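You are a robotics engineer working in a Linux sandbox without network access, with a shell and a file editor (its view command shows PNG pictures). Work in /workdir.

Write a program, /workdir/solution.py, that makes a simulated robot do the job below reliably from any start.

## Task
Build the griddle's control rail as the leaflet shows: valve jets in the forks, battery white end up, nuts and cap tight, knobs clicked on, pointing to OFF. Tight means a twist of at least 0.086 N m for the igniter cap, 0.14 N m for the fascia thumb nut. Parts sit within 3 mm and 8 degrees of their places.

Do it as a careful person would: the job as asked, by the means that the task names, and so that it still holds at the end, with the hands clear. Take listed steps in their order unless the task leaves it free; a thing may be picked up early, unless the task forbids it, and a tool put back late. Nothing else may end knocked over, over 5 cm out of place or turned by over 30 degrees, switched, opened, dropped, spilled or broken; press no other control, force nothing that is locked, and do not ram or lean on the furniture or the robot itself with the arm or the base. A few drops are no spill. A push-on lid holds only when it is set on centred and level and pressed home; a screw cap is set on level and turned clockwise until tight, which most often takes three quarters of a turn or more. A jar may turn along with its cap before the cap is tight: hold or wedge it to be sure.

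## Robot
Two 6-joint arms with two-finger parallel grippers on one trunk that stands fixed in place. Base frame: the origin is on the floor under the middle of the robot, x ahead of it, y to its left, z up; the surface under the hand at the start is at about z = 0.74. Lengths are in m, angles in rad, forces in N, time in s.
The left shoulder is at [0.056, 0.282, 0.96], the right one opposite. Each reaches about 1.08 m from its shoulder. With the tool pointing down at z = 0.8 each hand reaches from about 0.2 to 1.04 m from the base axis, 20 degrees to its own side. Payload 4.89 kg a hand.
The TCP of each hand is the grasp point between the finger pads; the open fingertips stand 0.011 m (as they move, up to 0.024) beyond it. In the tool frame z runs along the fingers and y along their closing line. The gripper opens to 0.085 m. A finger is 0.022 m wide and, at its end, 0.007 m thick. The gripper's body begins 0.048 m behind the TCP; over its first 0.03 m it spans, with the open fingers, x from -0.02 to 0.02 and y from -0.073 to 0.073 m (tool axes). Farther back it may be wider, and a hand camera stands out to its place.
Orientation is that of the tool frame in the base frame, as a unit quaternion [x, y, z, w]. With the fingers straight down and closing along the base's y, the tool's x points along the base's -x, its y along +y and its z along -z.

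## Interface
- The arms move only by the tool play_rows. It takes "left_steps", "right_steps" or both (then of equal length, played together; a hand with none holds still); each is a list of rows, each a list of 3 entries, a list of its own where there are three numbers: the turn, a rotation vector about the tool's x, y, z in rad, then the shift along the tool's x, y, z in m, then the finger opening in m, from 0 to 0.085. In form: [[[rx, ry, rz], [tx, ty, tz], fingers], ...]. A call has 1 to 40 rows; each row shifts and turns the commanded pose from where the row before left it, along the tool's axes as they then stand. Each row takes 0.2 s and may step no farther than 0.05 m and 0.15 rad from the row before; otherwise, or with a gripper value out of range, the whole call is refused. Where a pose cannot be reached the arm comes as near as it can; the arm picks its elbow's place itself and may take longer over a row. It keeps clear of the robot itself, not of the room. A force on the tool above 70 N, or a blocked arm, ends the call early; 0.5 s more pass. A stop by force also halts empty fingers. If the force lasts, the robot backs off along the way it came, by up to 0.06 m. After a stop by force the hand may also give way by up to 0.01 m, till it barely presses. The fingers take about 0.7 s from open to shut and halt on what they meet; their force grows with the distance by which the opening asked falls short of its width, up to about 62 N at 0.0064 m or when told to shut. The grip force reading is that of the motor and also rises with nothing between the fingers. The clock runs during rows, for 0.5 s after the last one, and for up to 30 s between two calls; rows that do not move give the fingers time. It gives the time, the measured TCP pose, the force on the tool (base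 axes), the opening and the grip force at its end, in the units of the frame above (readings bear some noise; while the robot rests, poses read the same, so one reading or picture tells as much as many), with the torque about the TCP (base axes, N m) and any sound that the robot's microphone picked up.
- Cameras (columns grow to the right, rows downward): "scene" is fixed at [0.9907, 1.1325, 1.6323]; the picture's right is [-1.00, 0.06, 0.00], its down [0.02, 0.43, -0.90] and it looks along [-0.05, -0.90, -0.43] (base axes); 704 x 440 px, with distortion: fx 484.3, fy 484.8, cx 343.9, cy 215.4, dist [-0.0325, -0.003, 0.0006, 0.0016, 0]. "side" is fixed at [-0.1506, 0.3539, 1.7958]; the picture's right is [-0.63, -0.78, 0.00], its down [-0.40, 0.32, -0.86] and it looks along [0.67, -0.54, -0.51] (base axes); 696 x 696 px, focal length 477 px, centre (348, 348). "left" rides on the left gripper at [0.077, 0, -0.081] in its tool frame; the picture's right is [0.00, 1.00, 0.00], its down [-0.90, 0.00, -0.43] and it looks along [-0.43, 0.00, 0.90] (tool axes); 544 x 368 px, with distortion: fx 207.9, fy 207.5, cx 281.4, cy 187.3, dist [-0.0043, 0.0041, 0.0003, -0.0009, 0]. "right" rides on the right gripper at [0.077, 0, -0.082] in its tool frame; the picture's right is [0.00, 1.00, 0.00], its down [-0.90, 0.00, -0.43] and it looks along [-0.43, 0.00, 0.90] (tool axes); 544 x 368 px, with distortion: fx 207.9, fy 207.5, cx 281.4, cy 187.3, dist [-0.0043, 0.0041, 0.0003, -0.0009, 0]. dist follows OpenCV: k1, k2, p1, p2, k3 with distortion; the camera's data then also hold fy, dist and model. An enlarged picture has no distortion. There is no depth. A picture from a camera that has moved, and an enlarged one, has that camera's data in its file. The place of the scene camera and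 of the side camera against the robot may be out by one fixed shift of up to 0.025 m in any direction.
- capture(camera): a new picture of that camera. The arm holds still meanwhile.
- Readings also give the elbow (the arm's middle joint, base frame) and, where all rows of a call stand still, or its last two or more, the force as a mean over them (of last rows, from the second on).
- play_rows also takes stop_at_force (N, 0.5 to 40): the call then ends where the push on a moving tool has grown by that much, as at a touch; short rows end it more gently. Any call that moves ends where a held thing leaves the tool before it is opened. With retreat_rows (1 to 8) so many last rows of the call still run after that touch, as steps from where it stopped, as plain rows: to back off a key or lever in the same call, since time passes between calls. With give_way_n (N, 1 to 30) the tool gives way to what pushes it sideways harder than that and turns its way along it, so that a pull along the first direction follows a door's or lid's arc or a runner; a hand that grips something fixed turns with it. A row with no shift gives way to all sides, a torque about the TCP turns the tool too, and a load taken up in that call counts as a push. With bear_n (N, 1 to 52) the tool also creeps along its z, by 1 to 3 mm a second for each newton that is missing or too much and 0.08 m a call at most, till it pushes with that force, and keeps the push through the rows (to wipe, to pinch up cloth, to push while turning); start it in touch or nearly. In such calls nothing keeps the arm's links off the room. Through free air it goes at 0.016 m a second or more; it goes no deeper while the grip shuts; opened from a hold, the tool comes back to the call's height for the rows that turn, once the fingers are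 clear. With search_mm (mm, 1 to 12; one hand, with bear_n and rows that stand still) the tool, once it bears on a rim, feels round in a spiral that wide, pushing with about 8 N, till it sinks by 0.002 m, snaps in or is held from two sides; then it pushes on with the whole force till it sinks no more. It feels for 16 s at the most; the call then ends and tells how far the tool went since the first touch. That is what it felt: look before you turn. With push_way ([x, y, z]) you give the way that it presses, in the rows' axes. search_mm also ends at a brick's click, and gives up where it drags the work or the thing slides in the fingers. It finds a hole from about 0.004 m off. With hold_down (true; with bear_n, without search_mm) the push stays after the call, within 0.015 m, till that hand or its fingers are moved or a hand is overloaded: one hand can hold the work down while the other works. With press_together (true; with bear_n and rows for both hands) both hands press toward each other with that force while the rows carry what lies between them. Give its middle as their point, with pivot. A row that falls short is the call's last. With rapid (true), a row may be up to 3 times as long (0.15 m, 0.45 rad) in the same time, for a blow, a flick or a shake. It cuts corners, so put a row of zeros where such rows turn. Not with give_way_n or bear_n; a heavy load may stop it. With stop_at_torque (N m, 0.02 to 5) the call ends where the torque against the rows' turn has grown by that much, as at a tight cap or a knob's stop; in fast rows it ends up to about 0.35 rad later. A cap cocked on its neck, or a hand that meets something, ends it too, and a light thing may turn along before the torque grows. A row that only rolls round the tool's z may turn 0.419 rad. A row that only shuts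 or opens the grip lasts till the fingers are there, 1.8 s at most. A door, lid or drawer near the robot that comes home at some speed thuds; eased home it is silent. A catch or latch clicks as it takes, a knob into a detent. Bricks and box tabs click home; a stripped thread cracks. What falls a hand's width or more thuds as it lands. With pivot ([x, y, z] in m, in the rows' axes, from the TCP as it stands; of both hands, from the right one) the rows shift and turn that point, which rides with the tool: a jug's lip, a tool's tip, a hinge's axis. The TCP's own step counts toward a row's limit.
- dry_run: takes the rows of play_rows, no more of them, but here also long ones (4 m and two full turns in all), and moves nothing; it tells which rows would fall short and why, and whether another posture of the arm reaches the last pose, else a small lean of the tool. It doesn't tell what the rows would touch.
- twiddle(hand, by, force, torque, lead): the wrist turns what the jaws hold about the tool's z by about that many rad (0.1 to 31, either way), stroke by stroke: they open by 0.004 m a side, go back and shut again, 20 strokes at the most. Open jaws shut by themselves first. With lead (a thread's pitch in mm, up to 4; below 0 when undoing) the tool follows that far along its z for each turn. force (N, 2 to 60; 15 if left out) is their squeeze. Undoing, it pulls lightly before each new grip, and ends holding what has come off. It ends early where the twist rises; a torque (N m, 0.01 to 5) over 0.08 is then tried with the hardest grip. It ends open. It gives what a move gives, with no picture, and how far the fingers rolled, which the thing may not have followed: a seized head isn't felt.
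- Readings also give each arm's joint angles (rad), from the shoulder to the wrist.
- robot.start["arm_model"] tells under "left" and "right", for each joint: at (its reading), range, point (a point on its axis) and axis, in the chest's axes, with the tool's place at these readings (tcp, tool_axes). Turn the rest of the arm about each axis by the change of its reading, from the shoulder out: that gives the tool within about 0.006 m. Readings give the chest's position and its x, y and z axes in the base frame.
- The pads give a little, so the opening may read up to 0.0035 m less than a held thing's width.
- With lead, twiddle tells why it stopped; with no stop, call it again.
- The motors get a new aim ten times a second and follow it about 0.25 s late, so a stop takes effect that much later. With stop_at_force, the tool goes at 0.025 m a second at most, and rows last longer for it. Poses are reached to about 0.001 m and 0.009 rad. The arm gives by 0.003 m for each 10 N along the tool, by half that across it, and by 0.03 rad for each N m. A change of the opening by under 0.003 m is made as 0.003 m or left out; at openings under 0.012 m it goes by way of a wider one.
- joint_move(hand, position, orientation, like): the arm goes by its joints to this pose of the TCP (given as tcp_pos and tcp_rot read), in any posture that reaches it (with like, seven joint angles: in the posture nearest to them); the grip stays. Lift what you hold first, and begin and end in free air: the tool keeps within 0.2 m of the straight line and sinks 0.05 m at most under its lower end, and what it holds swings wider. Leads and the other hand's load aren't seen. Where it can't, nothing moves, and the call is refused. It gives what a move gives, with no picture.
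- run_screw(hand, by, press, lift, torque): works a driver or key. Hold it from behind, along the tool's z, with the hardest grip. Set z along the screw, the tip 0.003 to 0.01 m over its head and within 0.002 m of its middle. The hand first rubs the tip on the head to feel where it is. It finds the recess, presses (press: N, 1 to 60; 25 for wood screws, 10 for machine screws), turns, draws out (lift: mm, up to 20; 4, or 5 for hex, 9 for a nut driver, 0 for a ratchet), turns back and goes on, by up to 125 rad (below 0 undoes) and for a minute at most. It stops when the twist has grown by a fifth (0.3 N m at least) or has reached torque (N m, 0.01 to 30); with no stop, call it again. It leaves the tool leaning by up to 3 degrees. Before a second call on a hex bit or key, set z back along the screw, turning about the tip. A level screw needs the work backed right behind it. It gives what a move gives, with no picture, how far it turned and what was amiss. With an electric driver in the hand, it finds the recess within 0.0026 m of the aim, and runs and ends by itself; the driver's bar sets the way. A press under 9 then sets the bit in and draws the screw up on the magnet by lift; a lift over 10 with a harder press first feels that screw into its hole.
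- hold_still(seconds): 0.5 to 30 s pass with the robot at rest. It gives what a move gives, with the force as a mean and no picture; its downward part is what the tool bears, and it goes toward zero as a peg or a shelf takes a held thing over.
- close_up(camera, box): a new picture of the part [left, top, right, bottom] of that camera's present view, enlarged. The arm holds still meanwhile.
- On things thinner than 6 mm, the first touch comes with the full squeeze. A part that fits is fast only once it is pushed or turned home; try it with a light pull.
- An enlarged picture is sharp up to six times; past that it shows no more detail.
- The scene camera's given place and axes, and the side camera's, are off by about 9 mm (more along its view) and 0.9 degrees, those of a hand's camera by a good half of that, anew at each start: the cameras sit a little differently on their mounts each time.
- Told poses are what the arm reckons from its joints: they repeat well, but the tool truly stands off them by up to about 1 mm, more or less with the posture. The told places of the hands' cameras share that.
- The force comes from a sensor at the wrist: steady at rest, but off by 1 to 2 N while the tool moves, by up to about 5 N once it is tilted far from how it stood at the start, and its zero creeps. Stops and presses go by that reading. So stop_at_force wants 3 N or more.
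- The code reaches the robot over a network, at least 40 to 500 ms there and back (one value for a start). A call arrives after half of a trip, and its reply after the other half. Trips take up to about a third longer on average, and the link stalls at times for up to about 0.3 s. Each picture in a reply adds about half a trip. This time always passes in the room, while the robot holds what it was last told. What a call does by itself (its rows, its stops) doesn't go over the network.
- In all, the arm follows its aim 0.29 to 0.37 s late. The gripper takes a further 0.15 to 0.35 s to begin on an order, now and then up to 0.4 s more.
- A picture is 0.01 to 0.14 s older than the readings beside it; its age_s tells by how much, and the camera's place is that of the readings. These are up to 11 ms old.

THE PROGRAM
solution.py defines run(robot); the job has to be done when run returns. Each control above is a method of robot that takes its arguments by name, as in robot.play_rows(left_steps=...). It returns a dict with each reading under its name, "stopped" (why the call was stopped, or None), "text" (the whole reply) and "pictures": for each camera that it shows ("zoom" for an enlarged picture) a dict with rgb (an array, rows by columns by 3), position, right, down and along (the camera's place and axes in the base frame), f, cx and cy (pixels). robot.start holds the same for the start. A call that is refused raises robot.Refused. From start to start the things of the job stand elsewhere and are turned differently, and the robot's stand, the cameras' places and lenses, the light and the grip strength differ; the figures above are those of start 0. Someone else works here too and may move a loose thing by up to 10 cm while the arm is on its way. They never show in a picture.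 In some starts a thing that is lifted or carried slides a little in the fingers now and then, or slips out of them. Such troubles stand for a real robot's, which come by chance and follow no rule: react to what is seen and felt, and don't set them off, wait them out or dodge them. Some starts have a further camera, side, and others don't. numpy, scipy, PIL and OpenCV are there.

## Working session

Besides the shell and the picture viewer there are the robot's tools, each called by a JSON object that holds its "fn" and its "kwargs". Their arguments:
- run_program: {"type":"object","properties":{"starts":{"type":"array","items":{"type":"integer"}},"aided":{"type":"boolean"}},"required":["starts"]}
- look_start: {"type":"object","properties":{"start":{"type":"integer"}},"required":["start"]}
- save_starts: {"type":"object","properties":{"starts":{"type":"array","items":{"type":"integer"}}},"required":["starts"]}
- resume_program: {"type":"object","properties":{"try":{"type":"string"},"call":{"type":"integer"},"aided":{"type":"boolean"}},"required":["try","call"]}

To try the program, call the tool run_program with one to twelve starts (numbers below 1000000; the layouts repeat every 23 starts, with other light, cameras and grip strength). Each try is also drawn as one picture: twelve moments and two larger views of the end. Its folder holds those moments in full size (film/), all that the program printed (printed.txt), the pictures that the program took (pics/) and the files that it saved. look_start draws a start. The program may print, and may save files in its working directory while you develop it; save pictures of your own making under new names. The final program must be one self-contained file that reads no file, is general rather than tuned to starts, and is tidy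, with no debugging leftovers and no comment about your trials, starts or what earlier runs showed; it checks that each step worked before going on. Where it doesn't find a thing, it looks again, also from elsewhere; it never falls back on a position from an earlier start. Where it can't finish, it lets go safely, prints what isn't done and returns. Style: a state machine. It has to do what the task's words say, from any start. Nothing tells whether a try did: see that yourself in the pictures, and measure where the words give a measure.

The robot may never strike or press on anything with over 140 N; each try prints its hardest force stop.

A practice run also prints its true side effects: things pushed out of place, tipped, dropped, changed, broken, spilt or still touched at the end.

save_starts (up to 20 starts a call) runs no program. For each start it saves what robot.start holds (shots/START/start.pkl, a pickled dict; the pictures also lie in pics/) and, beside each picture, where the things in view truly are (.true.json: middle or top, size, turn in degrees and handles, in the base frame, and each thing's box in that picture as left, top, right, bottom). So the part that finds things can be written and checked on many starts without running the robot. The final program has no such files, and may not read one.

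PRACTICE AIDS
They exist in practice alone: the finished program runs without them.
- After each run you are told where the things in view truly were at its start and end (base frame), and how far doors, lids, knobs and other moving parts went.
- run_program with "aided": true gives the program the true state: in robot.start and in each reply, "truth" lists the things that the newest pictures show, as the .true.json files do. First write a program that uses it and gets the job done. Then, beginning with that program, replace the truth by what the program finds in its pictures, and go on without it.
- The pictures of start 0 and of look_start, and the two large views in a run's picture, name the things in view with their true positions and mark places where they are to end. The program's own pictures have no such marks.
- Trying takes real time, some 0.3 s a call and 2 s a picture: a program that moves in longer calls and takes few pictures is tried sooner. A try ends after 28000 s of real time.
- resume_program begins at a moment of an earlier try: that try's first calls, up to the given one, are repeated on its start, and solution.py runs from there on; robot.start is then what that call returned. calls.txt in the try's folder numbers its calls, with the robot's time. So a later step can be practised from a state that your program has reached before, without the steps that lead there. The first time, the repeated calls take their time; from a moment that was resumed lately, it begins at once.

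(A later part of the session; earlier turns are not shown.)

View /workdir/runs/052_start222/film.png

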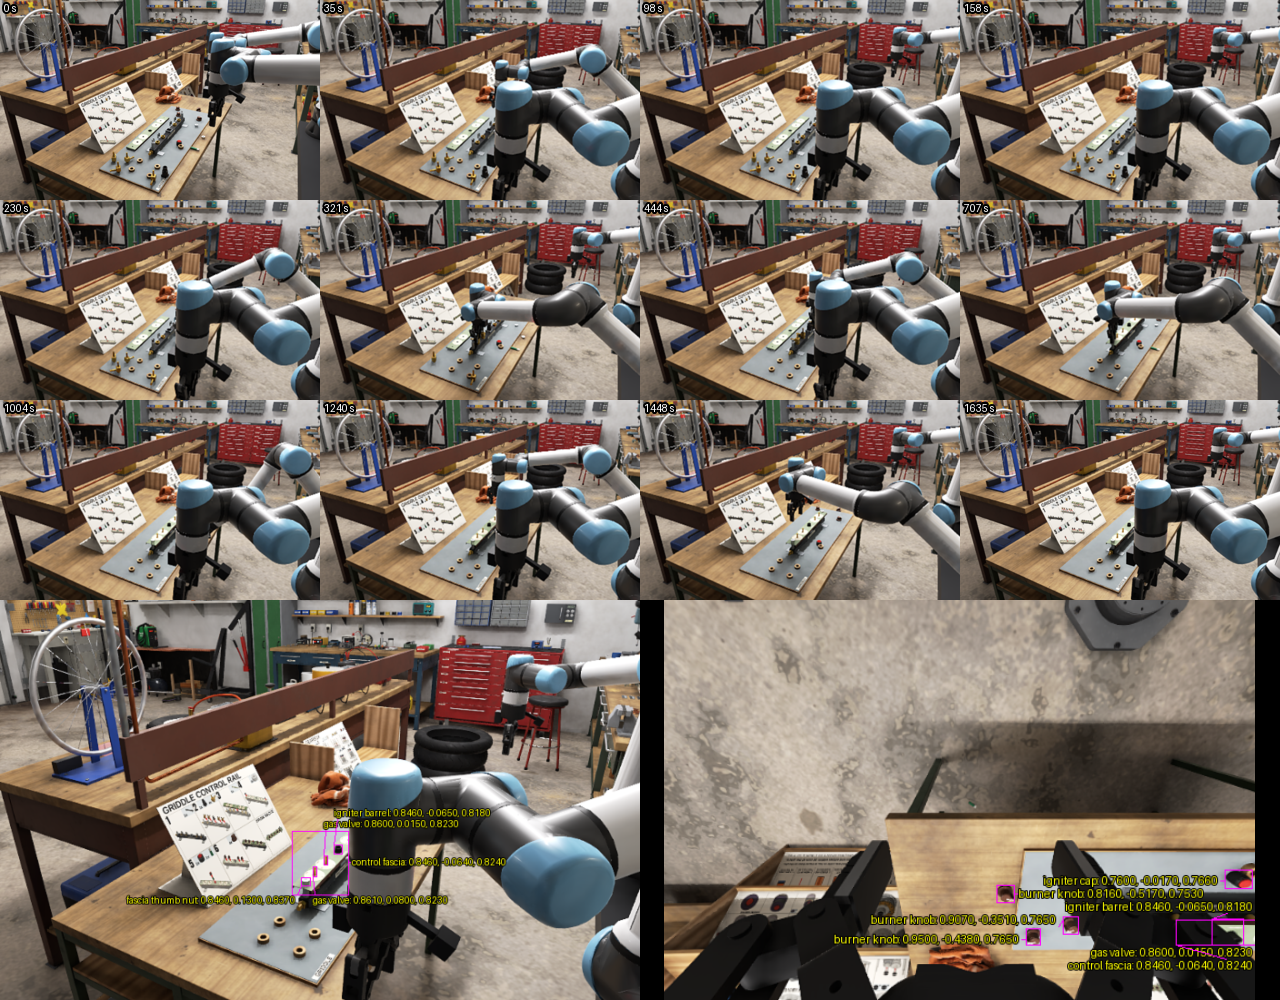

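```bash
cd /workdir/runs/052_start222; sed -n 376,392p calls.txt | cut -c1-220; ls pics | sed -n 1,400p | tr '\n' ' ' | cut -c1-3000; grep -n "slipped" ../0*/printed.txt | cut -c1-140 | tail -60
```

```text
376 993.8 s play_rows
377 996.9 s play_rows
378 997.9 s play_rows
379 999.2 s play_rows
380 1001.4 s play_rows
381 1004.0 s play_rows
382 1005.1 s hold_still
383 1006.0 s play_rows
384 1008.1 s play_rows
385 1012.6 s play_rows
386 1016.5 s play_rows
387 1016.7 s close_up
388 1019.7 s play_rows
389 1019.8 s close_up
390 1023.6 s play_rows
391 1026.9 s play_rows
392 1027.0 s close_up
000_left.json 000_left.png 000_right.json 000_right.png 000_scene.json 000_scene.png 000_side.json 000_side.png 004_zoom.json 004_zoom.png 006_zoom.json 006_zoom.png 010_zoom.json 010_zoom.png 013_zoom.json 013_zoom.png 015_zoom.json 015_zoom.png 018_zoom.json 018_zoom.png 020_zoom.json 020_zoom.png 023_zoom.json 023_zoom.png 026_zoom.json 026_zoom.png 028_zoom.json 028_zoom.png 031_zoom.json 031_zoom.png 033_zoom.json 033_zoom.png 037_zoom.json 037_zoom.png 040_zoom.json 040_zoom.png 042_zoom.json 042_zoom.png 045_zoom.json 045_zoom.png 047_zoom.json 047_zoom.png 050_zoom.json 050_zoom.png 052_zoom.json 052_zoom.png 056_zoom.json 056_zoom.png 059_zoom.json 059_zoom.png 061_zoom.json 061_zoom.png 064_zoom.json 064_zoom.png 066_zoom.json 066_zoom.png 069_zoom.json 069_zoom.png 071_zoom.json 071_zoom.png 074_zoom.json 074_zoom.png 076_zoom.json 076_zoom.png 079_zoom.json 079_zoom.png 081_zoom.json 081_zoom.png 084_zoom.json 084_zoom.png 086_zoom.json 086_zoom.png 088_zoom.json 088_zoom.png 091_zoom.json 091_zoom.png 093_zoom.json 093_zoom.png 097_zoom.json 097_zoom.png 099_zoom.json 099_zoom.png 102_zoom.json 102_zoom.png 104_zoom.json 104_zoom.png 106_zoom.json 106_zoom.png 108_zoom.json 108_zoom.png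 111_zoom.json 111_zoom.png 113_zoom.json 113_zoom.png 115_zoom.json 115_zoom.png 117_zoom.json 117_zoom.png 120_zoom.json 120_zoom.png 128_zoom.json 128_zoom.png 138_zoom.json 138_zoom.png 146_zoom.json 146_zoom.png 156_zoom.json 156_zoom.png 161_zoom.json 161_zoom.png 168_zoom.json 168_zoom.png 178_zoom.json 178_zoom.png 181_zoom.json 181_zoom.png 189_zoom.json 189_zoom.png 195_zoom.json 195_zoom.png 202_zoom.json 202_zoom.png 204_zoom.json 204_zoom.png 212_zoom.json 212_zoom.png 220_zoom.json 220_zoom.png 227_zoom.json 227_zoom.png 237_zoom.json 237_zoom.png 245_zoom.json 245_zoom.png 254_zoom.json 254_zoom.png 257_zoom.json 257_zoom.png 264_zoom.json 264_zoom.png 274_zoom.json 274_zoom.png 277_zoom.json 277_zoom.png 279_zoom.json 279_zoom.png 297_zoom.json 297_zoom.png 301_zoom.json 301_zoom.png 305_zoom.json 305_zoom.png 313_zoom.json 313_zoom.png 319_zoom.json 319_zoom.png 325_zoom.json 325_zoom.png 328_zoom.json 328_zoom.png 335_zoom.json 335_zoom.png 359_zoom.json 359_zoom.png 363_zoom.json 363_zoom.png 370_zoom.json 370_zoom.png 394_zoom.json 394_zoom.png 396_zoom.json 396_zoom.png 408_zoom.json 408_zoom.png 410_zoom.json 410_zoom.png 413_zoom.json 413_zoom.png 415_zoom.json 415_zoom.png 417_zoom.json 417_zoom.png 419_zoom.json 419_zoom.png 421_zoom.json 421_zoom.png 423_zoom.json 423_zoom.png 436_zoom.json 436_zoom.png 438_zoom.json 438_zoom.png 441_zoom.json 441_zoom.png 443_zoom.json 443_zoom.png 445_zoom.json 445_zoom.png 447_zoom.json 447_zoom.png 449_zoom.json 449_zoom.png 451_zoom.json 451_zoom.png 453_zoom.json 453_zoom.png 455_zoom.json 455_zoom.png 457_zoom.json 457_zoom.png 459_zoom.json 459_zoom.png 462_zoom.json 462_zoom.png 464_zoom.json 464_zoom.png 466_zoom.json 466_zoom.png 468_zoom.json 468_zoom.png 470_zoom.json 470_zoom.png
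../033_start104/printed.txt:7:line_up: the knob slipped from the fingers
../033_start104/printed.txt:8:line_up: the knob slipped from the fingers
../033_start111/printed.txt:1:pick: the valve slipped from the fingers
../033_start114/printed.txt:1:set_down: the knob slipped from the fingers
../033_start114/printed.txt:2:set_down: the knob slipped from the fingers
../035_start99/printed.txt:1:line_up: the nut slipped from the fingers
../035_start99/printed.txt:3:line_up: the battery slipped from the fingers
../035_start99/printed.txt:4:line_up: the cap slipped from the fingers
../035_start99/printed.txt:5:line_up: the knob slipped from the fingers
../036_start99/printed.txt:1:line_up: the valve slipped from the fingers
../036_start99/printed.txt:3:line_up: the valve slipped from the fingers
../036_start99/printed.txt:4:line_up: the valve slipped from the fingers
../036_start99/printed.txt:6:recover: the valve slipped from the fingers
../037_start116/printed.txt:1:line_up: the valve slipped from the fingers
../037_start117/printed.txt:1:line_up: the nut slipped from the fingers
../037_start118/printed.txt:1:line_up: the valve slipped from the fingers
../037_start121/printed.txt:1:pick: the knob slipped from the fingers
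../037_start130/printed.txt:1:line_up: the valve slipped from the fingers
../037_start130/printed.txt:2:line_up: the valve slipped from the fingers
../037_start130/printed.txt:3:line_up: the knob slipped from the fingers
../037_start130/printed.txt:4:set_down: the knob slipped from the fingers
../037_start132/printed.txt:2:line_up: the valve slipped from the fingers
../037_start132/printed.txt:4:pick: the fascia slipped from the fingers
../037_start135/printed.txt:1:pick: the valve slipped from the fingers
../037_start135/printed.txt:2:line_up: the valve slipped from the fingers
../038_start117/printed.txt:1:line_up: the valve slipped from the fingers
../038_start137/printed.txt:2:set_down: the cap slipped from the fingers
../038_start145/printed.txt:1:pick: the valve slipped from the fingers
../038_start150/printed.txt:1:set_down: the nut slipped from the fingers
../039_start164/printed.txt:1:line_up: the valve slipped from the fingers
../039_start164/printed.txt:3:line_up: the fascia slipped from the fingers
../039_start164/printed.txt:6:set_down: the nut slipped from the fingers
../039_start165/printed.txt:1:line_up: the knob slipped from the fingers
../039_start175/printed.txt:1:pick: the fascia slipped from the fingers
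../039_start175/printed.txt:2:set_down: the nut slipped from the fingers
../041_start186/printed.txt:2:line_up: the valve slipped from the fingers
../041_start189/printed.txt:1:line_up: the valve slipped from the fingers
../041_start189/printed.txt:2:set_down: the nut slipped from the fingers
../041_start189/printed.txt:3:line_up: the knob slipped from the fingers
../041_start190/printed.txt:1:line_up: the barrel slipped from the fingers
../041_start191/printed.txt:1:line_up: the valve slipped from the fingers
../041_start191/printed.txt:2:set_down: the nut slipped from the fingers
../041_start191/printed.txt:3:line_up: the nut slipped from the fingers
../041_start191/printed.txt:4:line_up: the knob slipped from the fingers
../041_start191/printed.txt:5:line_up: the knob slipped from the fingers
../041_start192/printed.txt:1:line_up: the nut slipped from the fingers
../042_start198/printed.txt:2:set_down: the nut slipped from the fingers
../052_start216/printed.txt:1:line_up: the fascia slipped from the fingers
../052_start216/printed.txt:2:line_up: the knob slipped from the fingers
../052_start221/printed.txt:3:set_down: the nut slipped from the fingers
../052_start222/printed.txt:1:pick: the battery slipped from the fingers
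../052_start222/printed.txt:2:set_down: the battery slipped from the fingers
../052_start225/printed.txt:1:set_down: the valve slipped from the fingers
../052_start225/printed.txt:2:set_down: the valve slipped from the fingers
../052_start225/printed.txt:3:set_down: the nut slipped from the fingers
../052_start226/printed.txt:1:pick: the valve slipped from the fingers
../052_start226/printed.txt:3:haul: the fascia slipped from between the hands
../052_start228/printed.txt:1:line_up: the valve slipped from the fingers
../052_start228/printed.txt:2:pick: the valve slipped from the fingers
../052_start228/printed.txt:3:set_down: the nut slipped from the fingers
```

```bash
cd /workdir/runs/052_start221; cat printed.txt; awk '/SAVED state5/{f=1} /SAVED state6/{f=0} f' log.txt | grep -v '^\[[0-9]*\]    [.>*]' | cut -c1-220 | head -70; cat /workdir/dev/src/77_haul.py
```

```text
choose: there is no way to take a fascia
pick: the fingers did not close well on the nut
set_down: the nut slipped from the fingers
The control rail is built.
[195] SAVED state5.pk
[195] STATE choose
[195] SETBACK there is no way to take a fascia
[195] STATE recover
[197] STATE look_round
[208] track 0.73 [ 0.   -0.    0.04  0.24  1.3   1.05]
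[208] still there knob [ 666.5 -252.4  765.6] yaw 70.3 tilt 0.0 s 0.77 0.723
[208] still there cap [627.1 -37.1 755.1] yaw -178.5 tilt 90.0 s 0.79 0.7819
[208] still there knob [ 897.6 -356.   766. ] yaw -171.3 tilt 0.0 s 0.78 0.7784
[208] still there knob [ 750.3 -419.1  754.5] yaw 154.8 tilt 111.0 s 0.77 0.7967
[208] still there nut [ 691.2 -149.2  758.9] yaw 86.7 tilt 0.0 s 0.76 0.7779
[208] still there battery [612.8   5.2 766.2] yaw 129.9 tilt 0.0 s 0.89 0.8427
[208] still there nut [637.4  24.1 751.2] yaw 0.9 tilt 90.0 s 0.80 0.6016
[208] fascia matches [0.44]
[212] inspect [ 0.9396 -0.248   0.7644] ['knob'] knob [ 941.9 -242.3  765.7] yaw 136.8 tilt 0.0 s 0.77
[212] HAVE knob [ 666.5 -252.4  765.6] yaw 70.3 tilt 0.0 s 0.77
[212] HAVE cap [627.1 -37.1 755.1] yaw -178.5 tilt 90.0 s 0.79
[212] HAVE knob [ 897.6 -356.   766. ] yaw -171.3 tilt 0.0 s 0.78
[212] HAVE knob [ 750.3 -419.1  754.5] yaw 154.8 tilt 111.0 s 0.77
[212] HAVE nut [ 691.2 -149.2  758.9] yaw 86.7 tilt 0.0 s 0.76
[212] HAVE battery [612.8   5.2 766.2] yaw 129.9 tilt 0.0 s 0.89
[212] HAVE nut [637.4  24.1 751.2] yaw 0.9 tilt 90.0 s 0.80
[212] HAVE fascia [930.2  14.4 758.4] yaw 173.9 tilt 1.7 s 0.85
[212] HAVE knob [ 941.9 -242.3  765.7] yaw 136.8 tilt 0.0 s 0.77
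[212] truth []
[212] STATE choose
[212] MOVE fascia [930.2  14.4 758.4] yaw 173.9 tilt 1.7 s 0.85 False [0.903  0.0147 0.7524]
[212] STATE haul
[217] refound fascia [929.9  14.4 758.5] yaw 173.8 tilt 1.0 s 0.88 [-0.2926  0.0183  0.0912]
[225] span -1.5354
[226] span -1.654
[227] drawn off [(array([0.9017, 0.2457, 0.7792]), array([-1.1,  0.1,  0. ])), (array([ 0.9042, -0.2172,  0.7793]), array([ 0.2,  0.7, -0.1]))]
[228] drawn off [(array([0.9018, 0.2513, 0.7792]), array([-0.8,  0.7, -0.5])), (array([ 0.9042, -0.2228,  0.7793]), array([0.5, 0.7, 0.3]))]
[229] STATE choose
[229] MOVE fascia [903.   14.7 757.8] yaw -180.0 tilt 0.0 s 0.85 ('left', True, 0.004) [0.7961 0.0361 0.8184]
[229] STATE pick
[236] track 0.64 [ 0.   -0.    0.09 -0.32 -0.7   0.39]
[239] refound fascia [902.9  14.7 757.9] yaw -179.9 tilt 0.0 s 0.91 [-0.0822  0.0251  0.0841]
[243] shut 0.058 0.058
[243] overhung False
[244] STATE line_up
[246] hold 0.79 0.79 0.79 [-0.06  0.08  0.09 -1.45 -0.15  0.71] [-1.39 -0.15  0.64]
[246] off centre left 0.3624
[246] track 0.76 [-0.   -0.    0.    0.59 -0.81  0.47]
[246] STATE insert
[250] touch (22.69, array([ 0.6 , -0.97]), array([-0.34, -0.27,  0.03]))
[252] hold 0.67 0.83 0.83 [ 0.07  1.39 -0.01  0.05  0.    0.01] [0.05 0.   0.01]
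[252] off centre left 0.3629
[252] height (22.68, array([ 0.75, -1.21]), array([-1.65, -0.42,  0.01]))
[255] hold 0.43 0.85 0.85 [-0.02  2.72 -0.06  0.05 -0.06  0.01] [ 0.05 -0.06  0.01]
[255] off centre left 0.3275
[255] height (9.07, array([-0.03, -0.37]), array([-2.25, -1.06, -0.02]))
[256] STATE draw_back
[257] STATE line_up
[259] hold 0.91 0.92 0.91 [-0.01  0.13 -0.01  0.62  0.05  2.21] [0.63 0.04 2.19]
[259] off centre left 0.3544
[259] track 0.74 [ 0.   -0.    0.    0.04 -0.07  0.66]
[259] STATE insert
[263] touch (17.64, array([0.46, 0.22]), array([-0.02,  0.02, -0.03]))
[265] hold 0.93 0.93 0.93 [-0.03  0.01 -0.01 -0.03  0.    0.07] [-0.03  0.    0.06]
[265] off centre left 0.356
[265] height (17.51, array([0.55, 0.24]), array([ 0.14,  0.05, -0.02]))
[268] hold 0.79 0.85 0.85 [-0.09  1.05  0.04  0.08  0.02 -0.28] [ 0.07  0.02 -0.27]
[268] off centre left 0.368
[268] height (9.01, array([ 1.96, -0.47]), array([-2.23, -1.25,  0.58]))
[269] STATE draw_back
[270] STATE line_up
[272] hold 0.9 0.9 0.9 [ 0.    0.03 -0.   -0.06 -0.02  0.11] [-0.05 -0.02  0.1 ]
[272] off centre left 0.3581
[272] track 0.76 [-0.    0.    0.   -0.52 -0.11  0.48]


# --------------------------------------------------------------------------
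# Where one hand cannot reach the fascia's middle, both hands bring it nearer: their shut fingers
# lean forward and press on its ends
# --------------------------------------------------------------------------

HAUL_LIFT, HAUL_GAP, HAUL_PRESS = 6 * MM, 6 * MM, 18
HAUL_GIVE = 12 * MM  # how far an arm and its fingers yield under that press
SHUT_FINGERS = block("black", (-11, 11), (-7.4, 7.4), (-6, fingertip(0) / MM)).corners


@dataclass
class Haul:
    """Each hand's pose in the fascia's frame, and the fascia's pose at the end."""
    part: Part
    holds: list
    target: np.ndarray


def inner_face(hold):
    """The corners of the shut fingertips that face the fascia, from the level of its underside."""
    corners = carry(hold, SHUT_FINGERS) - FASCIA_UNDERSIDE * Z
    return corners[np.argsort(np.sign(hold[1, 3]) * corners[:, 1])[:4]]


def at_end(hold, frame, bench):
    """A pose in the fascia's frame, shifted till the shut fingertips meet its end just off the ground."""
    for _ in range(3):
        corners = carry(frame @ hold, SHUT_FINGERS)
        hold = shifted(hold, (1.2 * MM - np.min(corners[:, 2] - bench.ground(corners, 3 * MM))) * Z)
        inner = inner_face(hold)
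        cut = np.array([inner[inner[:, 2].argmin()]]
                       + [a + (b - a) * a[2] / (a[2] - b[2]) for a in inner for b in inner if a[2] < 0 < b[2]])
        middle = (cut[:, 0].min() + cut[:, 0].max()) / 2
        hold = shifted(hold, (0.05 * frame[2, 0] - middle, np.sign(hold[1, 3]) * FASCIA_END - cut[-1, 1], 0))
    return hold


def end_holds(arm, frame, bench):
    """The poses, in the fascia's frame, at which a hand can press on the end on its side. The most upright come
    first, and the fingers' sides before their backs, which catch on the thin plate unless they lean forward."""
    facing = np.sign(frame[1, 1])
    end = facing * arm.side
    attitudes = sorted(itertools.product(np.arange(0, 1, 0.12), (0.08, 0.16, 0.33), np.arange(4)),
                       key=lambda angles: angles[0] + angles[1] - 0.4 * (angles[2] % 2))
    rotations = (turn(X, -end * outward) @ turn(Y, -facing * forward) @ turn(Z, azimuth * np.pi / 2) @ TOOL_DOWN
                 for forward, outward, azimuth in attitudes if azimuth % 2 or forward > 0.2)
    holds = (at_end(pose(rotation, (0, end * FASCIA_END, 0.02)), frame, bench) for rotation in rotations)
    return [hold for hold in holds if inner_face(hold)[:, 2].min() < -1.5 * MM]


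def beside(tool, frame, distance):
    """A hand's pose moved outward, along the fascia."""
    return shifted(tool, distance * frame[:3, 1] * np.sign((tool - frame)[:3, 3] @ frame[:3, 1]))


def haul_way(start, target):
    """Up, across and down. The fascia keeps whatever lean it has until it is let go."""
    yaw = angle_about(Z, start[:3, 1], target[:3, 1])
    end = pose(turn(Z, yaw) @ start[:3, :3], target[:3, 3])
    end = shifted(end, (target[2, 3] - FASCIA.lowest(end)) * Z)
    level = max(FASCIA.lowest(start), target[2, 3]) + HAUL_LIFT
    return [start] + [shifted(frame, (level - FASCIA.lowest(frame)) * Z) for frame in (start, end)] + [end]


def plan_haul(planner):
    """The shortest haul to where one hand can take the fascia; failing that, one that goes part of the way."""
    crew, room, start = planner.crew, planner.room, planner.part.frame
    bench = crew.bench

    def is_free(frame):
        return room.off_things(FASCIA, frame, 6 * MM) >= 6 * MM

    def bears(arm, hold, frame, margin):
        return (room.takes_shut(arm, frame @ hold, margin)
                and arm.kinematics.reaches(beside(frame @ hold, frame, -HAUL_GIVE)))

    def comes(arm, hold, frame, margin, distance=HAUL_GAP):
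        tool = beside(frame @ hold, frame, distance)
        return room.takes_shut(arm, tool, margin) and room.takes_shut(arm, shifted(tool, 0.05 * Z), margin)

    holds = [[hold for hold in end_holds(arm, start, bench) if not bench.shuns(start @ hold)
              and bears(arm, hold, start, MARGINS[1]) and comes(arm, hold, start, MARGINS[1])] for arm in crew.arms]
    if start[2, 2] < 0.9 or not all(holds):
        return None
    rotation = bench.rail[:3, :3] @ turn(Z, np.pi * (start[1, 1] < 0))
    places = Grid(bench.board, (0.087, 0.145), (-0.3, 0.3), 0.01).points[:, ::2].reshape(-1, 3)
    targets = [pose(rotation, place) for place in places if is_free(pose(rotation, place))]
    ready = [target for target in sorted(targets, key=lambda target: gap(target, start))
             if all(planner.direct(shifted(target, offset), MARGINS[0]) for offset in (0.004 * X, -0.004 * X))]

    def to_go(frame):
        return min((gap(frame, target) for target in ready), default=0)

    for target in ready + sorted((target for target in targets if 0 < to_go(target) < to_go(start) - 0.015), key=to_go):
        _, lifted, across, end = haul_way(start, target)
        frames = [end] + [blend(lifted, across, share) for share in np.linspace(1, 0, 6)]
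        if all(map(is_free, frames[:-1])):
            chosen = [next((hold for hold in choice if comes(arm, hold, end, MARGINS[0], 2 * HAUL_GAP)
                            and all(bears(arm, hold, frame, MARGINS[0]) for frame in frames)), None)
                      for arm, choice in zip(crew.arms, holds)]
            if all(hold is not None for hold in chosen):
                return Haul(planner.part, chosen, target)
    return None


def flank(crew, haul):
    """Looks at the fascia's ends and sets a hand down beside each. Returns the holds as they now are."""
    part, bench, views = haul.part, crew.bench, []
    for arm, hold in zip(crew.arms, haul.holds):
        arm.opening = 0.0
        crew.travel(arm, shifted(beside(part.frame @ hold, part.frame, HAUL_GAP), 0.05 * Z), alone=not views)
        views.append(arm.look(ball(carry(part.frame, hold[:3, 3] * [0, 0.85, 0]), 0.09)))
    refind(part, views, bench)
    part.frame = rested(part.frame, bench)
    holds = [at_end(hold, part.frame, bench) for hold in haul.holds]
    for arm, hold in zip(crew.arms, holds):
        tool = beside(part.frame @ hold, part.frame, HAUL_GAP)
        arm.go(shifted(tool, 0.04 * Z))
        if arm.touch(shifted(tool, 0.002 * Z), 6, step=0.005):
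            bench.shunned.append(part.frame @ hold)
            raise Setback("the fingers met something beside the fascia")
        arm.follow([tool])
    return holds


def carry_out(crew, haul):
    """Presses the fascia between both hands, carries it and draws the hands off."""
    part, bench, (left, right) = haul.part, crew.bench, crew.arms
    tools = [part.frame @ hold for hold in flank(crew, haul)]
    way = haul_way(part.frame, haul.target)
    frames = [way[0]] + [frame for start, end in zip(way, way[1:]) for frame in left.line(start, end, 0.005)]
    stretches = [[way[0]] * 7] + [frames[first:first + Arm.MOST_ROWS + 1]
                                  for first in range(0, len(frames) - 1, Arm.MOST_ROWS)]
    crew.play_both([arm.line(arm.aim, tool, 1) * 2 for arm, tool in zip(crew.arms, tools)])
    bench.loose.remove(part)
    for since, *ahead in stretches:
        crew.play_both([[frame @ inverse(since) @ arm.aim for frame in ahead] for arm in crew.arms],
                       bear_n=HAUL_PRESS, press_together=True)
        trace("span", 1000 * (gap(left.tool, right.tool) - gap(*tools)))  #dev
        if gap(left.tool, right.tool) < gap(*tools) - HAUL_GIVE:
            bench.shunned += tools
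            raise Setback("the fascia slipped from between the hands")
    for distance in (HAUL_GIVE, HAUL_GAP):
        crew.play_both([[beside(arm.aim, way[-1], share * distance) for share in (0.5, 1, 1)] for arm in crew.arms])
        trace("drawn off", [(arm.tool[:3, 3].round(4), arm.force.round(1)) for arm in crew.arms])  #dev
    crew.play_both([[shifted(arm.aim, share * 0.06 * Z) for share in (0.3, 0.6, 1)] for arm in crew.arms])
    part.frame = haul.target
    bench.loose.append(part)
```

```bash
cd /workdir/runs/052_start226; cat printed.txt; awk '/SAVED state5/{f=1} /SAVED state6/{f=0} f' log.txt | cut -c1-260 | head -70
```

```text
pick: the valve slipped from the fingers
pick: the valve is not where it was
haul: the fascia slipped from between the hands
The control rail is built.
[292] SAVED state5.pk
[292] STATE choose
[292] MOVE fascia [1011.6 -243.   751.9] yaw -0.5 tilt 11.9 s 0.87 False [ 0.9422 -0.144   0.7526]
[292] STATE haul
[293]    . 14 r  [ 480.2 -598.9 1051.3] F [ 0.7  0.7 -0.5] M [-0.08  0.12  0.02] w 0.0309 
[294]    . 19 l  [997.2  -8.1 829.3] F [-1.2  0.1  0.4] M [ 0.07 -0.07  0.08] w 0.0 
[295]    * close_up left t=None
[296]    . 14 r  [1000.7 -476.9  830.4] F [-0.5  0.1  0.5] M [-0.03 -0.05  0.03] w 0.0 
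[297]    * close_up right t=None
[297] refound fascia [1010.5 -244.1  752.1] yaw -0.3 tilt 12.1 s 0.74 [-1.1209 -1.1509  0.213 ]
[298]    . 2 l  [996.   -9.2 819.4] F [-0.7 -0.3  0.4] M [ 0.13 -0.01  0.12] w 0.0 
[299]    > 8 l {'stop_at_force': 6} [994.9  -9.6 781.1] F [-1.  -0.2  1. ] M [ 0.12 -0.02  0.13] w 0.0 
[300]    . 2 l  [994.3 -10.6 779. ] F [-0.5  0.1  0.6] M [0.1  0.02 0.1 ] w 0.0 
[301]    . 2 r  [ 999.  -478.3  820.4] F [-0.1  0.2 -0.6] M [-0.01 -0.02  0.01] w 0.0 
[302]    > 8 r {'stop_at_force': 6} [ 999.5 -478.8  782.3] F [-0.4  1.   0. ] M [-0.13 -0.05  0.  ] w 0.0 
[303]    . 2 r  [ 999.5 -478.8  780.3] F [-0.5  0.2  0.1] M [-0.01 -0.07  0.02] w 0.0 
[304]    . 2 l  [994.6 -16.2 778.6] F [-0.7 -0.1  0.6] M [ 0.1  -0.02  0.11] w 0.0 
[305]    > 6 l {'bear_n': 18, 'press_together': True} [995.  -35.6 781.7] F [-1.2  1.6  4. ] M [ 0.13 -0.01  0.1 ] w 0.0 
[305] span -36.5709
[305] SETBACK the fascia slipped from between the hands
[305] STATE recover
[306]    > hold_still r {'seconds': 0.5} [ 999.1 -454.3  780.4] F [-0.4 -3.3  0. ] M [-0.13 -0.1  -0.01] w 0.0 
[307]    . 7 l  [991.7 -33.9 828.7] F [-0.8 -0.4  0.2] M [ 0.11 -0.04  0.11] w 0.0 
[308]    . 2 l  [992.5 -34.4 832. ] F [-0.9 -0.1  0.4] M [ 0.08 -0.06  0.11] w 0.0 
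[309]    . 7 r  [ 999.4 -453.   829.4] F [-0.1  0.2 -0.1] M [-0.03 -0.02  0.01] w 0.0 
[309] STATE look_round
[310]    . 17 r  [ 479.5 -599.1 1050. ] F [0.7 0.  0.4] M [0.02 0.13 0.03] w 0.0 
[311]    . 15 l  [ 799.   363.4 1049. ] F [ 0.  -0.4  0.5] M [ 0.07 -0.01  0.  ] w 0.0852 
[312]    * close_up left t=None
[313]    . 7 l  [ 799.9  102.9 1048.7] F [0.  0.5 0.4] M [-0.08 -0.01  0.  ] w 0.0852 
[314]    * close_up left t=None
[315]    . 14 l  [ 479.2  599.5 1051.6] F [0.2 0.  0.5] M [ 0.02  0.04 -0.01] w 0.0852 
[316]    . 15 r  [ 800.3  -43.6 1049.3] F [0.5 0.5 0. ] M [-0.07  0.08  0.01] w 0.0852 
[317]    * close_up right t=None
[318]    . 7 r  [ 800.4 -294.7 1049.1] F [1.  0.  0.3] M [-0.01  0.16  0.03] w 0.0852 
[319]    * close_up right t=None
[320]    . 7 r  [ 800.9 -543.6 1049.3] F [ 0.1 -0.1  0.4] M [0.01 0.03 0.02] w 0.0852 
[321]    * close_up right t=None
[321] track 0.76 [ 0.    0.   -0.04 -0.32 -0.53  0.83]
[321] still there knob [ 756.6 -447.9  765.3] yaw -110.7 tilt 0.0 s 0.79 0.8161
[321] still there knob [ 821.4 -483.4  765.6] yaw -32.4 tilt 0.0 s 0.82 0.814
[321] still there nut [ 740.5 -349.7  759.2] yaw 54.9 tilt 0.0 s 0.68 0.722
[321] still there nut [ 671.6 -154.3  745.9] yaw 82.7 tilt 0.7 s 0.88 0.8276
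[321] still there cap [ 739.7 -283.2  765.7] yaw -101.6 tilt 0.0 s 0.87 0.8467
[321] still there knob [ 958.7 -546.3  764.9] yaw 122.7 tilt 0.0 s 0.82 0.8304
[321] still there knob [ 886.8 -612.4  753.4] yaw 106.6 tilt 0.0 s 0.82 0.8244
[321] still there battery [ 687.5 -226.1  765.2] yaw 57.1 tilt 0.0 s 0.91 0.9009
[321] fascia matches [0.38]
[321] HAVE knob [ 756.6 -447.9  765.3] yaw -110.7 tilt 0.0 s 0.79
[321] HAVE knob [ 821.4 -483.4  765.6] yaw -32.4 tilt 0.0 s 0.82
[321] HAVE nut [ 740.5 -349.7  759.2] yaw 54.9 tilt 0.0 s 0.68
[321] HAVE nut [ 671.6 -154.3  745.9] yaw 82.7 tilt 0.7 s 0.88
[321] HAVE cap [ 739.7 -283.2  765.7] yaw -101.6 tilt 0.0 s 0.87
[321] HAVE knob [ 958.7 -546.3  764.9] yaw 122.7 tilt 0.0 s 0.82
[321] HAVE knob [ 886.8 -612.4  753.4] yaw 106.6 tilt 0.0 s 0.82
[321] HAVE battery [ 687.5 -226.1  765.2] yaw 57.1 tilt 0.0 s 0.91
[321] HAVE fascia [1011.7 -225.3  751.9] yaw -0.6 tilt 11.9 s 0.86
[321] truth []
[321] STATE choose
[321] MOVE fascia [1011.7 -225.3  751.9] yaw -0.6 tilt 11.9 s 0.86 False [ 0.9422 -0.144   0.7526]
[321] STATE haul
[322]    . 12 r  [ 480.7 -599.2 1050.6] F [1.3 0.6 0. ] M [-0.05  0.19  0.01] w 0.0852 
[323]    . 18 l  [995.3   7.7 827.1] F [-0.7 -0.3  0.6] M [0.11 0.01 0.13] w 0.0 
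[324]    * close_up left t=None
[325]    . 14 r  [ 999.7 -459.1  830. ] F [-0.3  0.3 -0.5] M [-0.02 -0.05  0.  ] w 0.0 
[326]    * close_up right t=None
[326] refound fascia [1010.9 -226.2  752.1] yaw -0.2 tilt 12.1 s 0.75 [-0.7801 -0.9071  0.2434]
[327]    . 2 l  [993.8   7.3 817.7] F [-0.9 -0.3  0.8] M [0.11 0.   0.11] w 0.0 
[328]    > 8 l {'stop_at_force': 6} [993.7   7.5 780.1] F [-0.9  0.   0.4] M [ 0.09 -0.03  0.11] w 0.0 
[329]    . 2 l  [993.7   7.5 778. ] F [-0.9  0.   0.8] M [ 0.1  -0.01  0.1 ] w 0.0 
```

```bash
cd /workdir/runs/052_start221; awk '/SAVED state5/{f=1} /SAVED state6/{f=0} f' log.txt | cut -c1-200 | sed -n '/\[244\] STATE line_up/,$p' | head -90; cd ..; for d in 039_* 041_* 042_* 052_*; do [ -f $d/log.txt ] && echo "$d $(awk '/MOVE/{k=$3} /STATE draw_back/{printf "%s ", k} /STATE examine/{printf "(ex %s) ", k}' $d/log.txt)"; done | awk 'NF>1'
```

```text
[244] STATE line_up
[245]    . 27 l  [706.1  31.  898.1] F [-2.6 -0.3 -3.4] M [ 0.07 -0.34 -0.08] w 0.058 
[246]    * close_up left t=None
[246] hold 0.79 0.79 0.79 [-0.06  0.08  0.09 -1.45 -0.15  0.71] [-1.39 -0.15  0.64]
[246] off centre left 0.3624
[246] track 0.76 [-0.   -0.    0.    0.59 -0.81  0.47]
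[246] STATE insert
[247]    . 3 l  [796.7  29.1 898.3] F [-2.6  0.1 -2.2] M [-0.03 -0.32 -0.08] w 0.058 
[248]    . 2 l  [796.8  29.1 882.5] F [-2.1  0.5 -3.2] M [-0.06 -0.28 -0.07] w 0.058 
[249]    . 2 l  [796.8  29.2 881.9] F [-1.6 -0.3 -2.5] M [ 0.01 -0.2  -0.07] w 0.058 
[250]    > 22 l {'stop_at_force': 4} [797.2  28.4 864.6] F [-1.3 -0.2 -2.4] M [-0.01 -0.15 -0.04] w 0.058  | stopped in row 12 (left hand): the force on the tool changed by as much as was asked
[250] touch (22.69, array([ 0.6 , -0.97]), array([-0.34, -0.27,  0.03]))
[251]    > 6 l {'bear_n': 10} [797.3  28.3 864.6] F [-3.6  1.6  7.9] M [-0.18 -0.05 -0.01] w 0.058 
[252]    * close_up left t=None
[252] hold 0.67 0.83 0.83 [ 0.07  1.39 -0.01  0.05  0.    0.01] [0.05 0.   0.01]
[252] off centre left 0.3629
[252] height (22.68, array([ 0.75, -1.21]), array([-1.65, -0.42,  0.01]))
[253]    > 3 l {'bear_n': 10, 'search_mm': 4} [796.1  28.5 850.8] F [-1.5 -0.2 -2.2] M [-0.05 -0.18 -0.06] w 0.058 the left tool went since the first touch: [-0.0013, 0.0001, -0.0138] |  | stopped in 
[254]    > 6 l {'bear_n': 10} [796.2  28.6 850.8] F [-4.1  1.4  8.5] M [ 0.01 -0.09 -0.07] w 0.058 
[255]    * close_up left t=None
[255] hold 0.43 0.85 0.85 [-0.02  2.72 -0.06  0.05 -0.06  0.01] [ 0.05 -0.06  0.01]
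[255] off centre left 0.3275
[255] height (9.07, array([-0.03, -0.37]), array([-2.25, -1.06, -0.02]))
[256]    > 6 l {'bear_n': 2} [796.2  28.6 850.8] F [-1.7 -0.1 -2.2] M [-0.04 -0.19 -0.08] w 0.058 
[256] STATE draw_back
[257]    > 16 l {'stop_at_force': 8} [795.4  28.5 898.7] F [-2.1  0.3 -3.4] M [-0.05 -0.28 -0.09] w 0.058 
[257] STATE line_up
[258]    . 3 l  [706.1  27.8 897.4] F [-1.9  0.  -2.4] M [ 0.   -0.25 -0.1 ] w 0.058 
[259]    * close_up left t=None
[259] hold 0.91 0.92 0.91 [-0.01  0.13 -0.01  0.62  0.05  2.21] [0.63 0.04 2.19]
[259] off centre left 0.3544
[259] track 0.74 [ 0.   -0.    0.    0.04 -0.07  0.66]
[259] STATE insert
[260]    . 3 l  [797.3  28.5 896.8] F [-2.   0.  -2.4] M [-0.04 -0.25 -0.09] w 0.058 
[261]    . 2 l  [797.5  28.3 884.8] F [-2.  -0.2 -2.6] M [ 0.02 -0.25 -0.09] w 0.058 
[262]    . 2 l  [796.5  27.7 884.1] F [-1.5 -0.3 -2.4] M [ 0.02 -0.18 -0.05] w 0.058 
[263]    > 22 l {'stop_at_force': 4} [797.2  28.2 861.6] F [-2.8  0.3 -2.7] M [-0.05 -0.3  -0.14] w 0.058  | stopped in row 14 (left hand): the force on the tool changed by as much as was asked
[263] touch (17.64, array([0.46, 0.22]), array([-0.02,  0.02, -0.03]))
[264]    > 6 l {'bear_n': 10} [797.3  28.1 861.5] F [-3.1  0.3  7. ] M [ 0.05 -0.14 -0.12] w 0.058 
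[265]    * close_up left t=None
[265] hold 0.93 0.93 0.93 [-0.03  0.01 -0.01 -0.03  0.    0.07] [-0.03  0.    0.06]
[265] off centre left 0.356
[265] height (17.51, array([0.55, 0.24]), array([ 0.14,  0.05, -0.02]))
[266]    > 3 l {'bear_n': 10, 'search_mm': 4} [798.3  28.2 852.9] F [-2.4 -0.1  0.7] M [-0.02 -0.21 -0.12] w 0.058 the left tool went since the first touch: [0.001, -0.0001, -0.0086] |  | stopped in r
[267]    > 6 l {'bear_n': 10} [798.2  28.2 852.9] F [-3.2  1.   7.8] M [-0.03 -0.13 -0.05] w 0.058 
[268]    * close_up left t=None
[268] hold 0.79 0.85 0.85 [-0.09  1.05  0.04  0.08  0.02 -0.28] [ 0.07  0.02 -0.27]
[268] off centre left 0.368
[268] height (9.01, array([ 1.96, -0.47]), array([-2.23, -1.25,  0.58]))
[269]    > 6 l {'bear_n': 2} [798.1  28.2 852.9] F [-1.8  0.  -0.1] M [ 0.   -0.18 -0.07] w 0.058 
[269] STATE draw_back
[270]    > 16 l {'stop_at_force': 8} [799.2  28.9 900.6] F [-1.7  0.8 -2.5] M [-0.14 -0.21 -0.09] w 0.058 
[270] STATE line_up
[271]    . 3 l  [706.4  27.  900.2] F [-1.7  0.  -3.1] M [ 0.   -0.22 -0.1 ] w 0.058 
[272]    * close_up left t=None
[272] hold 0.9 0.9 0.9 [ 0.    0.03 -0.   -0.06 -0.02  0.11] [-0.05 -0.02  0.1 ]
[272] off centre left 0.3581
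[272] track 0.76 [-0.    0.    0.   -0.52 -0.11  0.48]
[272] STATE insert
[273]    . 3 l  [796.3  28.1 898.8] F [-1.6  0.5 -3.6] M [-0.06 -0.2  -0.1 ] w 0.058 
[274]    . 2 l  [796.6  27.  884.8] F [-2.6  0.  -2.8] M [-0.01 -0.34 -0.12] w 0.058 
[275]    . 2 l  [795.7  27.4 883.3] F [-2.8 -0.1 -2.2] M [-0.02 -0.35 -0.14] w 0.058 
[276]    > 22 l {'stop_at_force': 4} [796.6  27.5 852.8] F [-2.   0.6 -2.5] M [-0.19 -0.19 -0.1 ] w 0.058  | stopped in row 18 (left hand): the force on the tool changed by as much as was asked
[276] touch (9.26, array([ 0.33, -0.02]), array([-0.04,  0.23, -0.02]))
[277]    > 6 l {'bear_n': 10} [796.6  27.5 852.8] F [-4.1  1.9  6.5] M [-0.13 -0.18 -0.11] w 0.058 
[278]    * close_up left t=None
[278] hold 0.5 0.85 0.85 [-0.    2.19  0.02  0.21 -0.    0.19] [ 0.21 -0.    0.19]
[278] off centre left 0.3576
[278] height (9.01, array([ 0.36, -0.41]), array([-2.31,  0.13,  0.11]))
[279]    > 3 l {'bear_n': 10, 'search_mm': 4} [795.5  26.9 844.5] F [-2.2  0.1 -2. ] M [ 0.   -0.27 -0.1 ] w 0.058 the left tool went since the first touch: [-0.0013, -0.0004, -0.0085] |  | stopped in
[280]    > 6 l {'bear_n': 10} [795.7  27.  844.5] F [-3.7  1.   6.5] M [ 0.04 -0.17 -0.14] w 0.058 
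[280] height (0.89, array([-0.21, -0.23]), array([-0.76, -0.56, -0.17]))
[281]    > 6 l {'bear_n': 2} [795.6  27.1 844.5] F [-2.2  0.2 -2. ] M [-0.01 -0.28 -0.12] w 0.058 
[281] STATE fasten
[281] STATE release
[282]    . 1 l  [795.7  27.1 844.7] F [-1.7 -0.2  0.1] M [ 0.01 -0.2  -0.1 ] w 0.0676 
[283]    . 4 l  [794.4   6.7 906.2] F [-1.1  0.6 -0.2] M [-0.07 -0.13 -0.08] w 0.0676 
[283] STATE verify
[284]    * close_up left t=None
[284] truth []
[284] after 0.91 [ 0.02  0.03 -0.13  0.84 -0.43  1.18]
[284] STATE tick_off
[284] DONE fascia
052_start221 fascia fascia 
```

```bash
cd /workdir/dev; cat _ab.py; echo -----; cat _aa.py; echo ----; cat ed.py; ls ../runs/*/log.txt | cut -d/ -f3 | cut -c1-3 | uniq -c; grep -n "fascia" ../runs/052_start221/log.txt | head -5 | cut -c1-200; cat src/48_bench.py
```

```text
exec(open('_aa.py').read().split("if sys.argv")[0])
src=open('src/77_haul.py').read()
import re
odd=src[src.index('def end_holds'):src.index('def beside')].replace('np.arange(4)','(1, 3)')
def att(h): 
    z=h[:3,2]; return f"{'odd' if abs(h[1,1])<0.6 else 'even'} f{abs(z[0]):.2f} o{abs(z[1]):.2f}"
orig=end_holds; seen=set()
for run in runs:
    if 'span' not in open(f'/workdir/runs/{run}/log.txt').read(): continue
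    out=[]
    n=int(run.split("start")[1])%23
    pass
    seen.add(n)
    for variant in (0,):
        import lib
        if variant: exec(odd,lib.__dict__)
        else: lib.end_holds=orig
        crew=crew_of(globals(),run,5); t=time.time(); txt=''
        for _ in range(5):
            try: m=plan_step(crew,KINDS['fascia'])
            except Exception as e: txt+='FAIL '+str(e); break
            if isinstance(m,Haul): txt+=f"{m.target[:2,3].round(3)} {[att(h) for h in m.holds]} "; m.part.frame=m.target
            elif m.final: break
            else: txt+=f'move {m.part.kind.name} '; m.part.frame=righted(m.part.kind.shape,m.target)
        out.append(txt)
    print(run,int(run.split('start')[1])%23,out[0],flush=True)
-----
from lib import *
import glob,os,sys
trace=lambda *a:None
old={}
for f in sorted(glob.glob('/workdir/dev/src_041/*.py')): exec(compile(open(f).read(),f,'exec'),old)
old['trace']=lambda *a:None
def crew_of(ns,run,n):
    d=pickle.load(open(f'/workdir/runs/{run}/state{n}.pk','rb')); st=pickle.load(open(f'/workdir/runs/{run}/start.pk','rb'))
    class R: start=st
    crew=ns['Crew'](R); b=crew.bench=ns['Bench'].__new__(ns['Bench']); b.board,b.rail,b.table_span=d['board'],d['rail'],d['span']; b.shunned=[]
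    K=ns['KINDS']; b.loose=[ns['Part'](K[n],f) for n,f in d['loose']]; b.fitted=[ns['Part'](K[n],f) for n,f in d['fitted']]
    return crew
runs=[p.split('/')[-2] for p in sorted(glob.glob('/workdir/runs/03[3789]*/state5.pk'))]
runs=[r for r in runs if os.path.exists(f'/workdir/runs/{r}/start.pk')]
if sys.argv[1]=='over':
    t=time.time(); n=0
    for run in runs:
        for k in (1,5,6,9):
            if not os.path.exists(f'/workdir/runs/{run}/state{k}.pk'): continue
            crew=crew_of(globals(),run,k); b=crew.bench
            for p in b.loose:
                n+=1
                if Room(b,without=[p]).overhangs(*p.body): print(run,k,p.kind.name,p.centre,np.degrees(p.tilt))
    print(n,time.time()-t)
else:
    for run in runs:
        if 'span' not in open(f'/workdir/runs/{run}/log.txt').read(): continue
        out=[]
        for ns in (old,globals()):
            crew=crew_of(ns,run,5); t=time.time()
            try:
                m=ns['plan_step'](crew,ns['KINDS']['fascia']); out.append(f"{type(m).__name__} {m.part.kind.name} {m.target[:3,3].round(3)} {time.time()-t:.0f}s")
            except Exception as e: out.append('FAIL '+str(e))
        print(run,int(run.split('start')[1])%23,*out,flush=True)
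----
def sub(f,a,b,n=1):
    f='/workdir/dev/src/'+f
    s=open(f).read(); assert s.count(a)>=1,(f,a); assert n==0 or s.count(a)==n,(f,a,s.count(a)); open(f,'w').write(s.replace(a,b))
def between(f,a,b):
    s=open('/workdir/dev/src/'+f).read(); i=s.index(a); j=s.index(b,i) if b else len(s); return s[i:j]
def rep(f,a,b,new): sub(f,between(f,a,b),new)
      2 009
      1 010
      1 011
      1 012
      1 013
      3 014
      1 015
      1 016
      1 017
      1 018
      4 019
      6 020
      6 022
      7 023
      8 024
      1 025
      8 026
      8 027
     12 028
      1 029
      1 030
      1 031
      1 032
     12 033
      1 034
      1 035
      1 036
     12 037
      8 038
     12 039
      1 040
      1 046
      1 048
      1 049
      1 050
      1 051
     12 052
48:[41] fascia matches [0.43]
116:[95] HAVE fascia [929.6  13.8 759.1] yaw 173.7 tilt 0.7 s 0.82
348:[195] SETBACK there is no way to take a fascia
372:[208] fascia matches [0.44]
385:[212] HAVE fascia [930.2  14.4 758.4] yaw 173.9 tilt 1.7 s 0.85


# --------------------------------------------------------------------------
# The bench: what is known to be where
# --------------------------------------------------------------------------

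class Bench:
    """The table, the board with the rail, and the parts found so far."""

    def __init__(self, board, rail, views):
        self.board, self.rail = board, rail
        self.loose, self.fitted = [], []
        self.shunned = []  # tool poses at which taking or setting down a part has failed
        self.table_span = self._table_span(views)

    def _table_span(self, views):
        grid = Grid(shifted(self.board, -BOARD_HEIGHT * Z), (-0.4, 0.21), (-0.9, 0.9), 0.004)
        x, y = grid.local[..., 0], grid.local[..., 1]
        top = within(x, y, BOARD_SPAN, 0.012)
        for view in views:
            colours, shown = grid.lay(view, colours_of(view.balanced()))
            alike = likeness(colours)
            top |= shown & (alike[MATERIALS.index("wood")] > alike[MATERIALS.index("other")] + 2.5)
        rows = ndimage.binary_closing(top[:, np.abs(y[0]) < 0.4].mean(axis=1) > 0.5, iterations=2)
        columns = ndimage.binary_closing(top[np.abs(x[:, 0]) < 0.14].mean(axis=0) > 0.4, iterations=2)
        spans = []
        for inside, places in ((rows, x[:, 0]), (columns, y[0])):
            runs, _ = ndimage.label(inside)
            run = places[runs == runs[np.abs(places).argmin()]]
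            spans.append((run.min() / MM, run.max() / MM))
        return spans

    @property
    def level(self):
        return self.board[2, 3]

    def local(self, points):
        return carry(inverse(self.board), points)

    def over(self, spans, points, margin):
        local = self.local(points)
        return within(local[..., 0], local[..., 1], spans, margin)

    def on_board(self, points, margin=0.0):
        return self.over(BOARD_SPAN, points, margin)

    def on_table(self, points, margin=0.0):
        return self.over(self.table_span, points, margin)

    def ground(self, points, margin=0.0):
        return self.level - BOARD_HEIGHT * ~self.on_board(points, margin)

    @property
    def cover(self):
        """The fascia, once it is on the rail."""
        return next((part for part in self.fitted if part.kind.name == "fascia"), None)

    @property
    def deck(self):
        """The spans, in the rail's frame, and the level of the top of what is built so far."""
        return (FASCIA_SPAN, self.cover.frame[2, 3] + FASCIA_TOP) if self.cover else (BAR_SPAN, self.level + BAR_TOP)

    def footing(self, points):
        """The level on which things at those points would rest: the table, the board or the deck."""
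        (spans, top), (x, y, _) = self.deck, carry(inverse(self.rail), points).T
        return np.where(within(x, y, spans, -2 * MM) & (points[:, 2] > top - 8 * MM), top, self.ground(points, -MM))

    def clearance(self, shape, frame):
        """How far a shape floats above its footing."""
        points = carry(frame, np.vstack([shape.corners, shape.edge_points]))
        return float(np.min(points[:, 2] - self.footing(points)))

    def shuns(self, tool):
        return any(gap(tool, failed) < 6 * MM and np.abs(np.diag(failed[:3, :3].T @ tool[:3, :3])).min() > 0.9
                   for failed in self.shunned)

    def bodies(self, without=()):
        """Everything that stands on the table or the board, as shapes with their poses."""
        return ([(RAIL, self.rail), (STANDS, self.board)]
                + [part.body for part in self.loose + self.fitted if part not in without])

    def assembly(self):
        return [(RAIL, self.rail)] + [part.body for part in self.fitted]

    def move_assembly(self, motion):
        """Takes note that the rail, which only stands on the board, has slid with all that is on it."""
        rail = flattened(motion @ self.rail, self.level)
        for part in self.fitted:
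            part.frame = rail @ inverse(self.rail) @ part.frame
        self.rail = rail

    def missing(self, kind):
        return max(len(kind.places) - sum(part.kind is kind for part in self.loose + self.fitted), 0)

    def admit(self, doubtful):
        """Makes up for missing parts with the likeliest of some doubtful ones; a failed grip counts against one."""
        def likelihood(part):
            return part.score - 0.05 * sum(np.linalg.norm(tool[:3, 3] - part.centre) < 0.04 for tool in self.shunned)

        for part in sorted(doubtful, key=likelihood, reverse=True):
            apart = all(np.linalg.norm(part.centre - other.centre) > 0.012 for other in self.loose)
            if apart and self.missing(part.kind):
                self.loose.append(part)

    def open_seats(self, kind):
        seats = [self.rail @ pose(None, (0, y * MM, z * MM)) for y, z in kind.places]
        return [seat for seat in seats if not any(part.kind is kind and gap(part.frame, seat) < 0.02
                                                  for part in self.fitted)]
```

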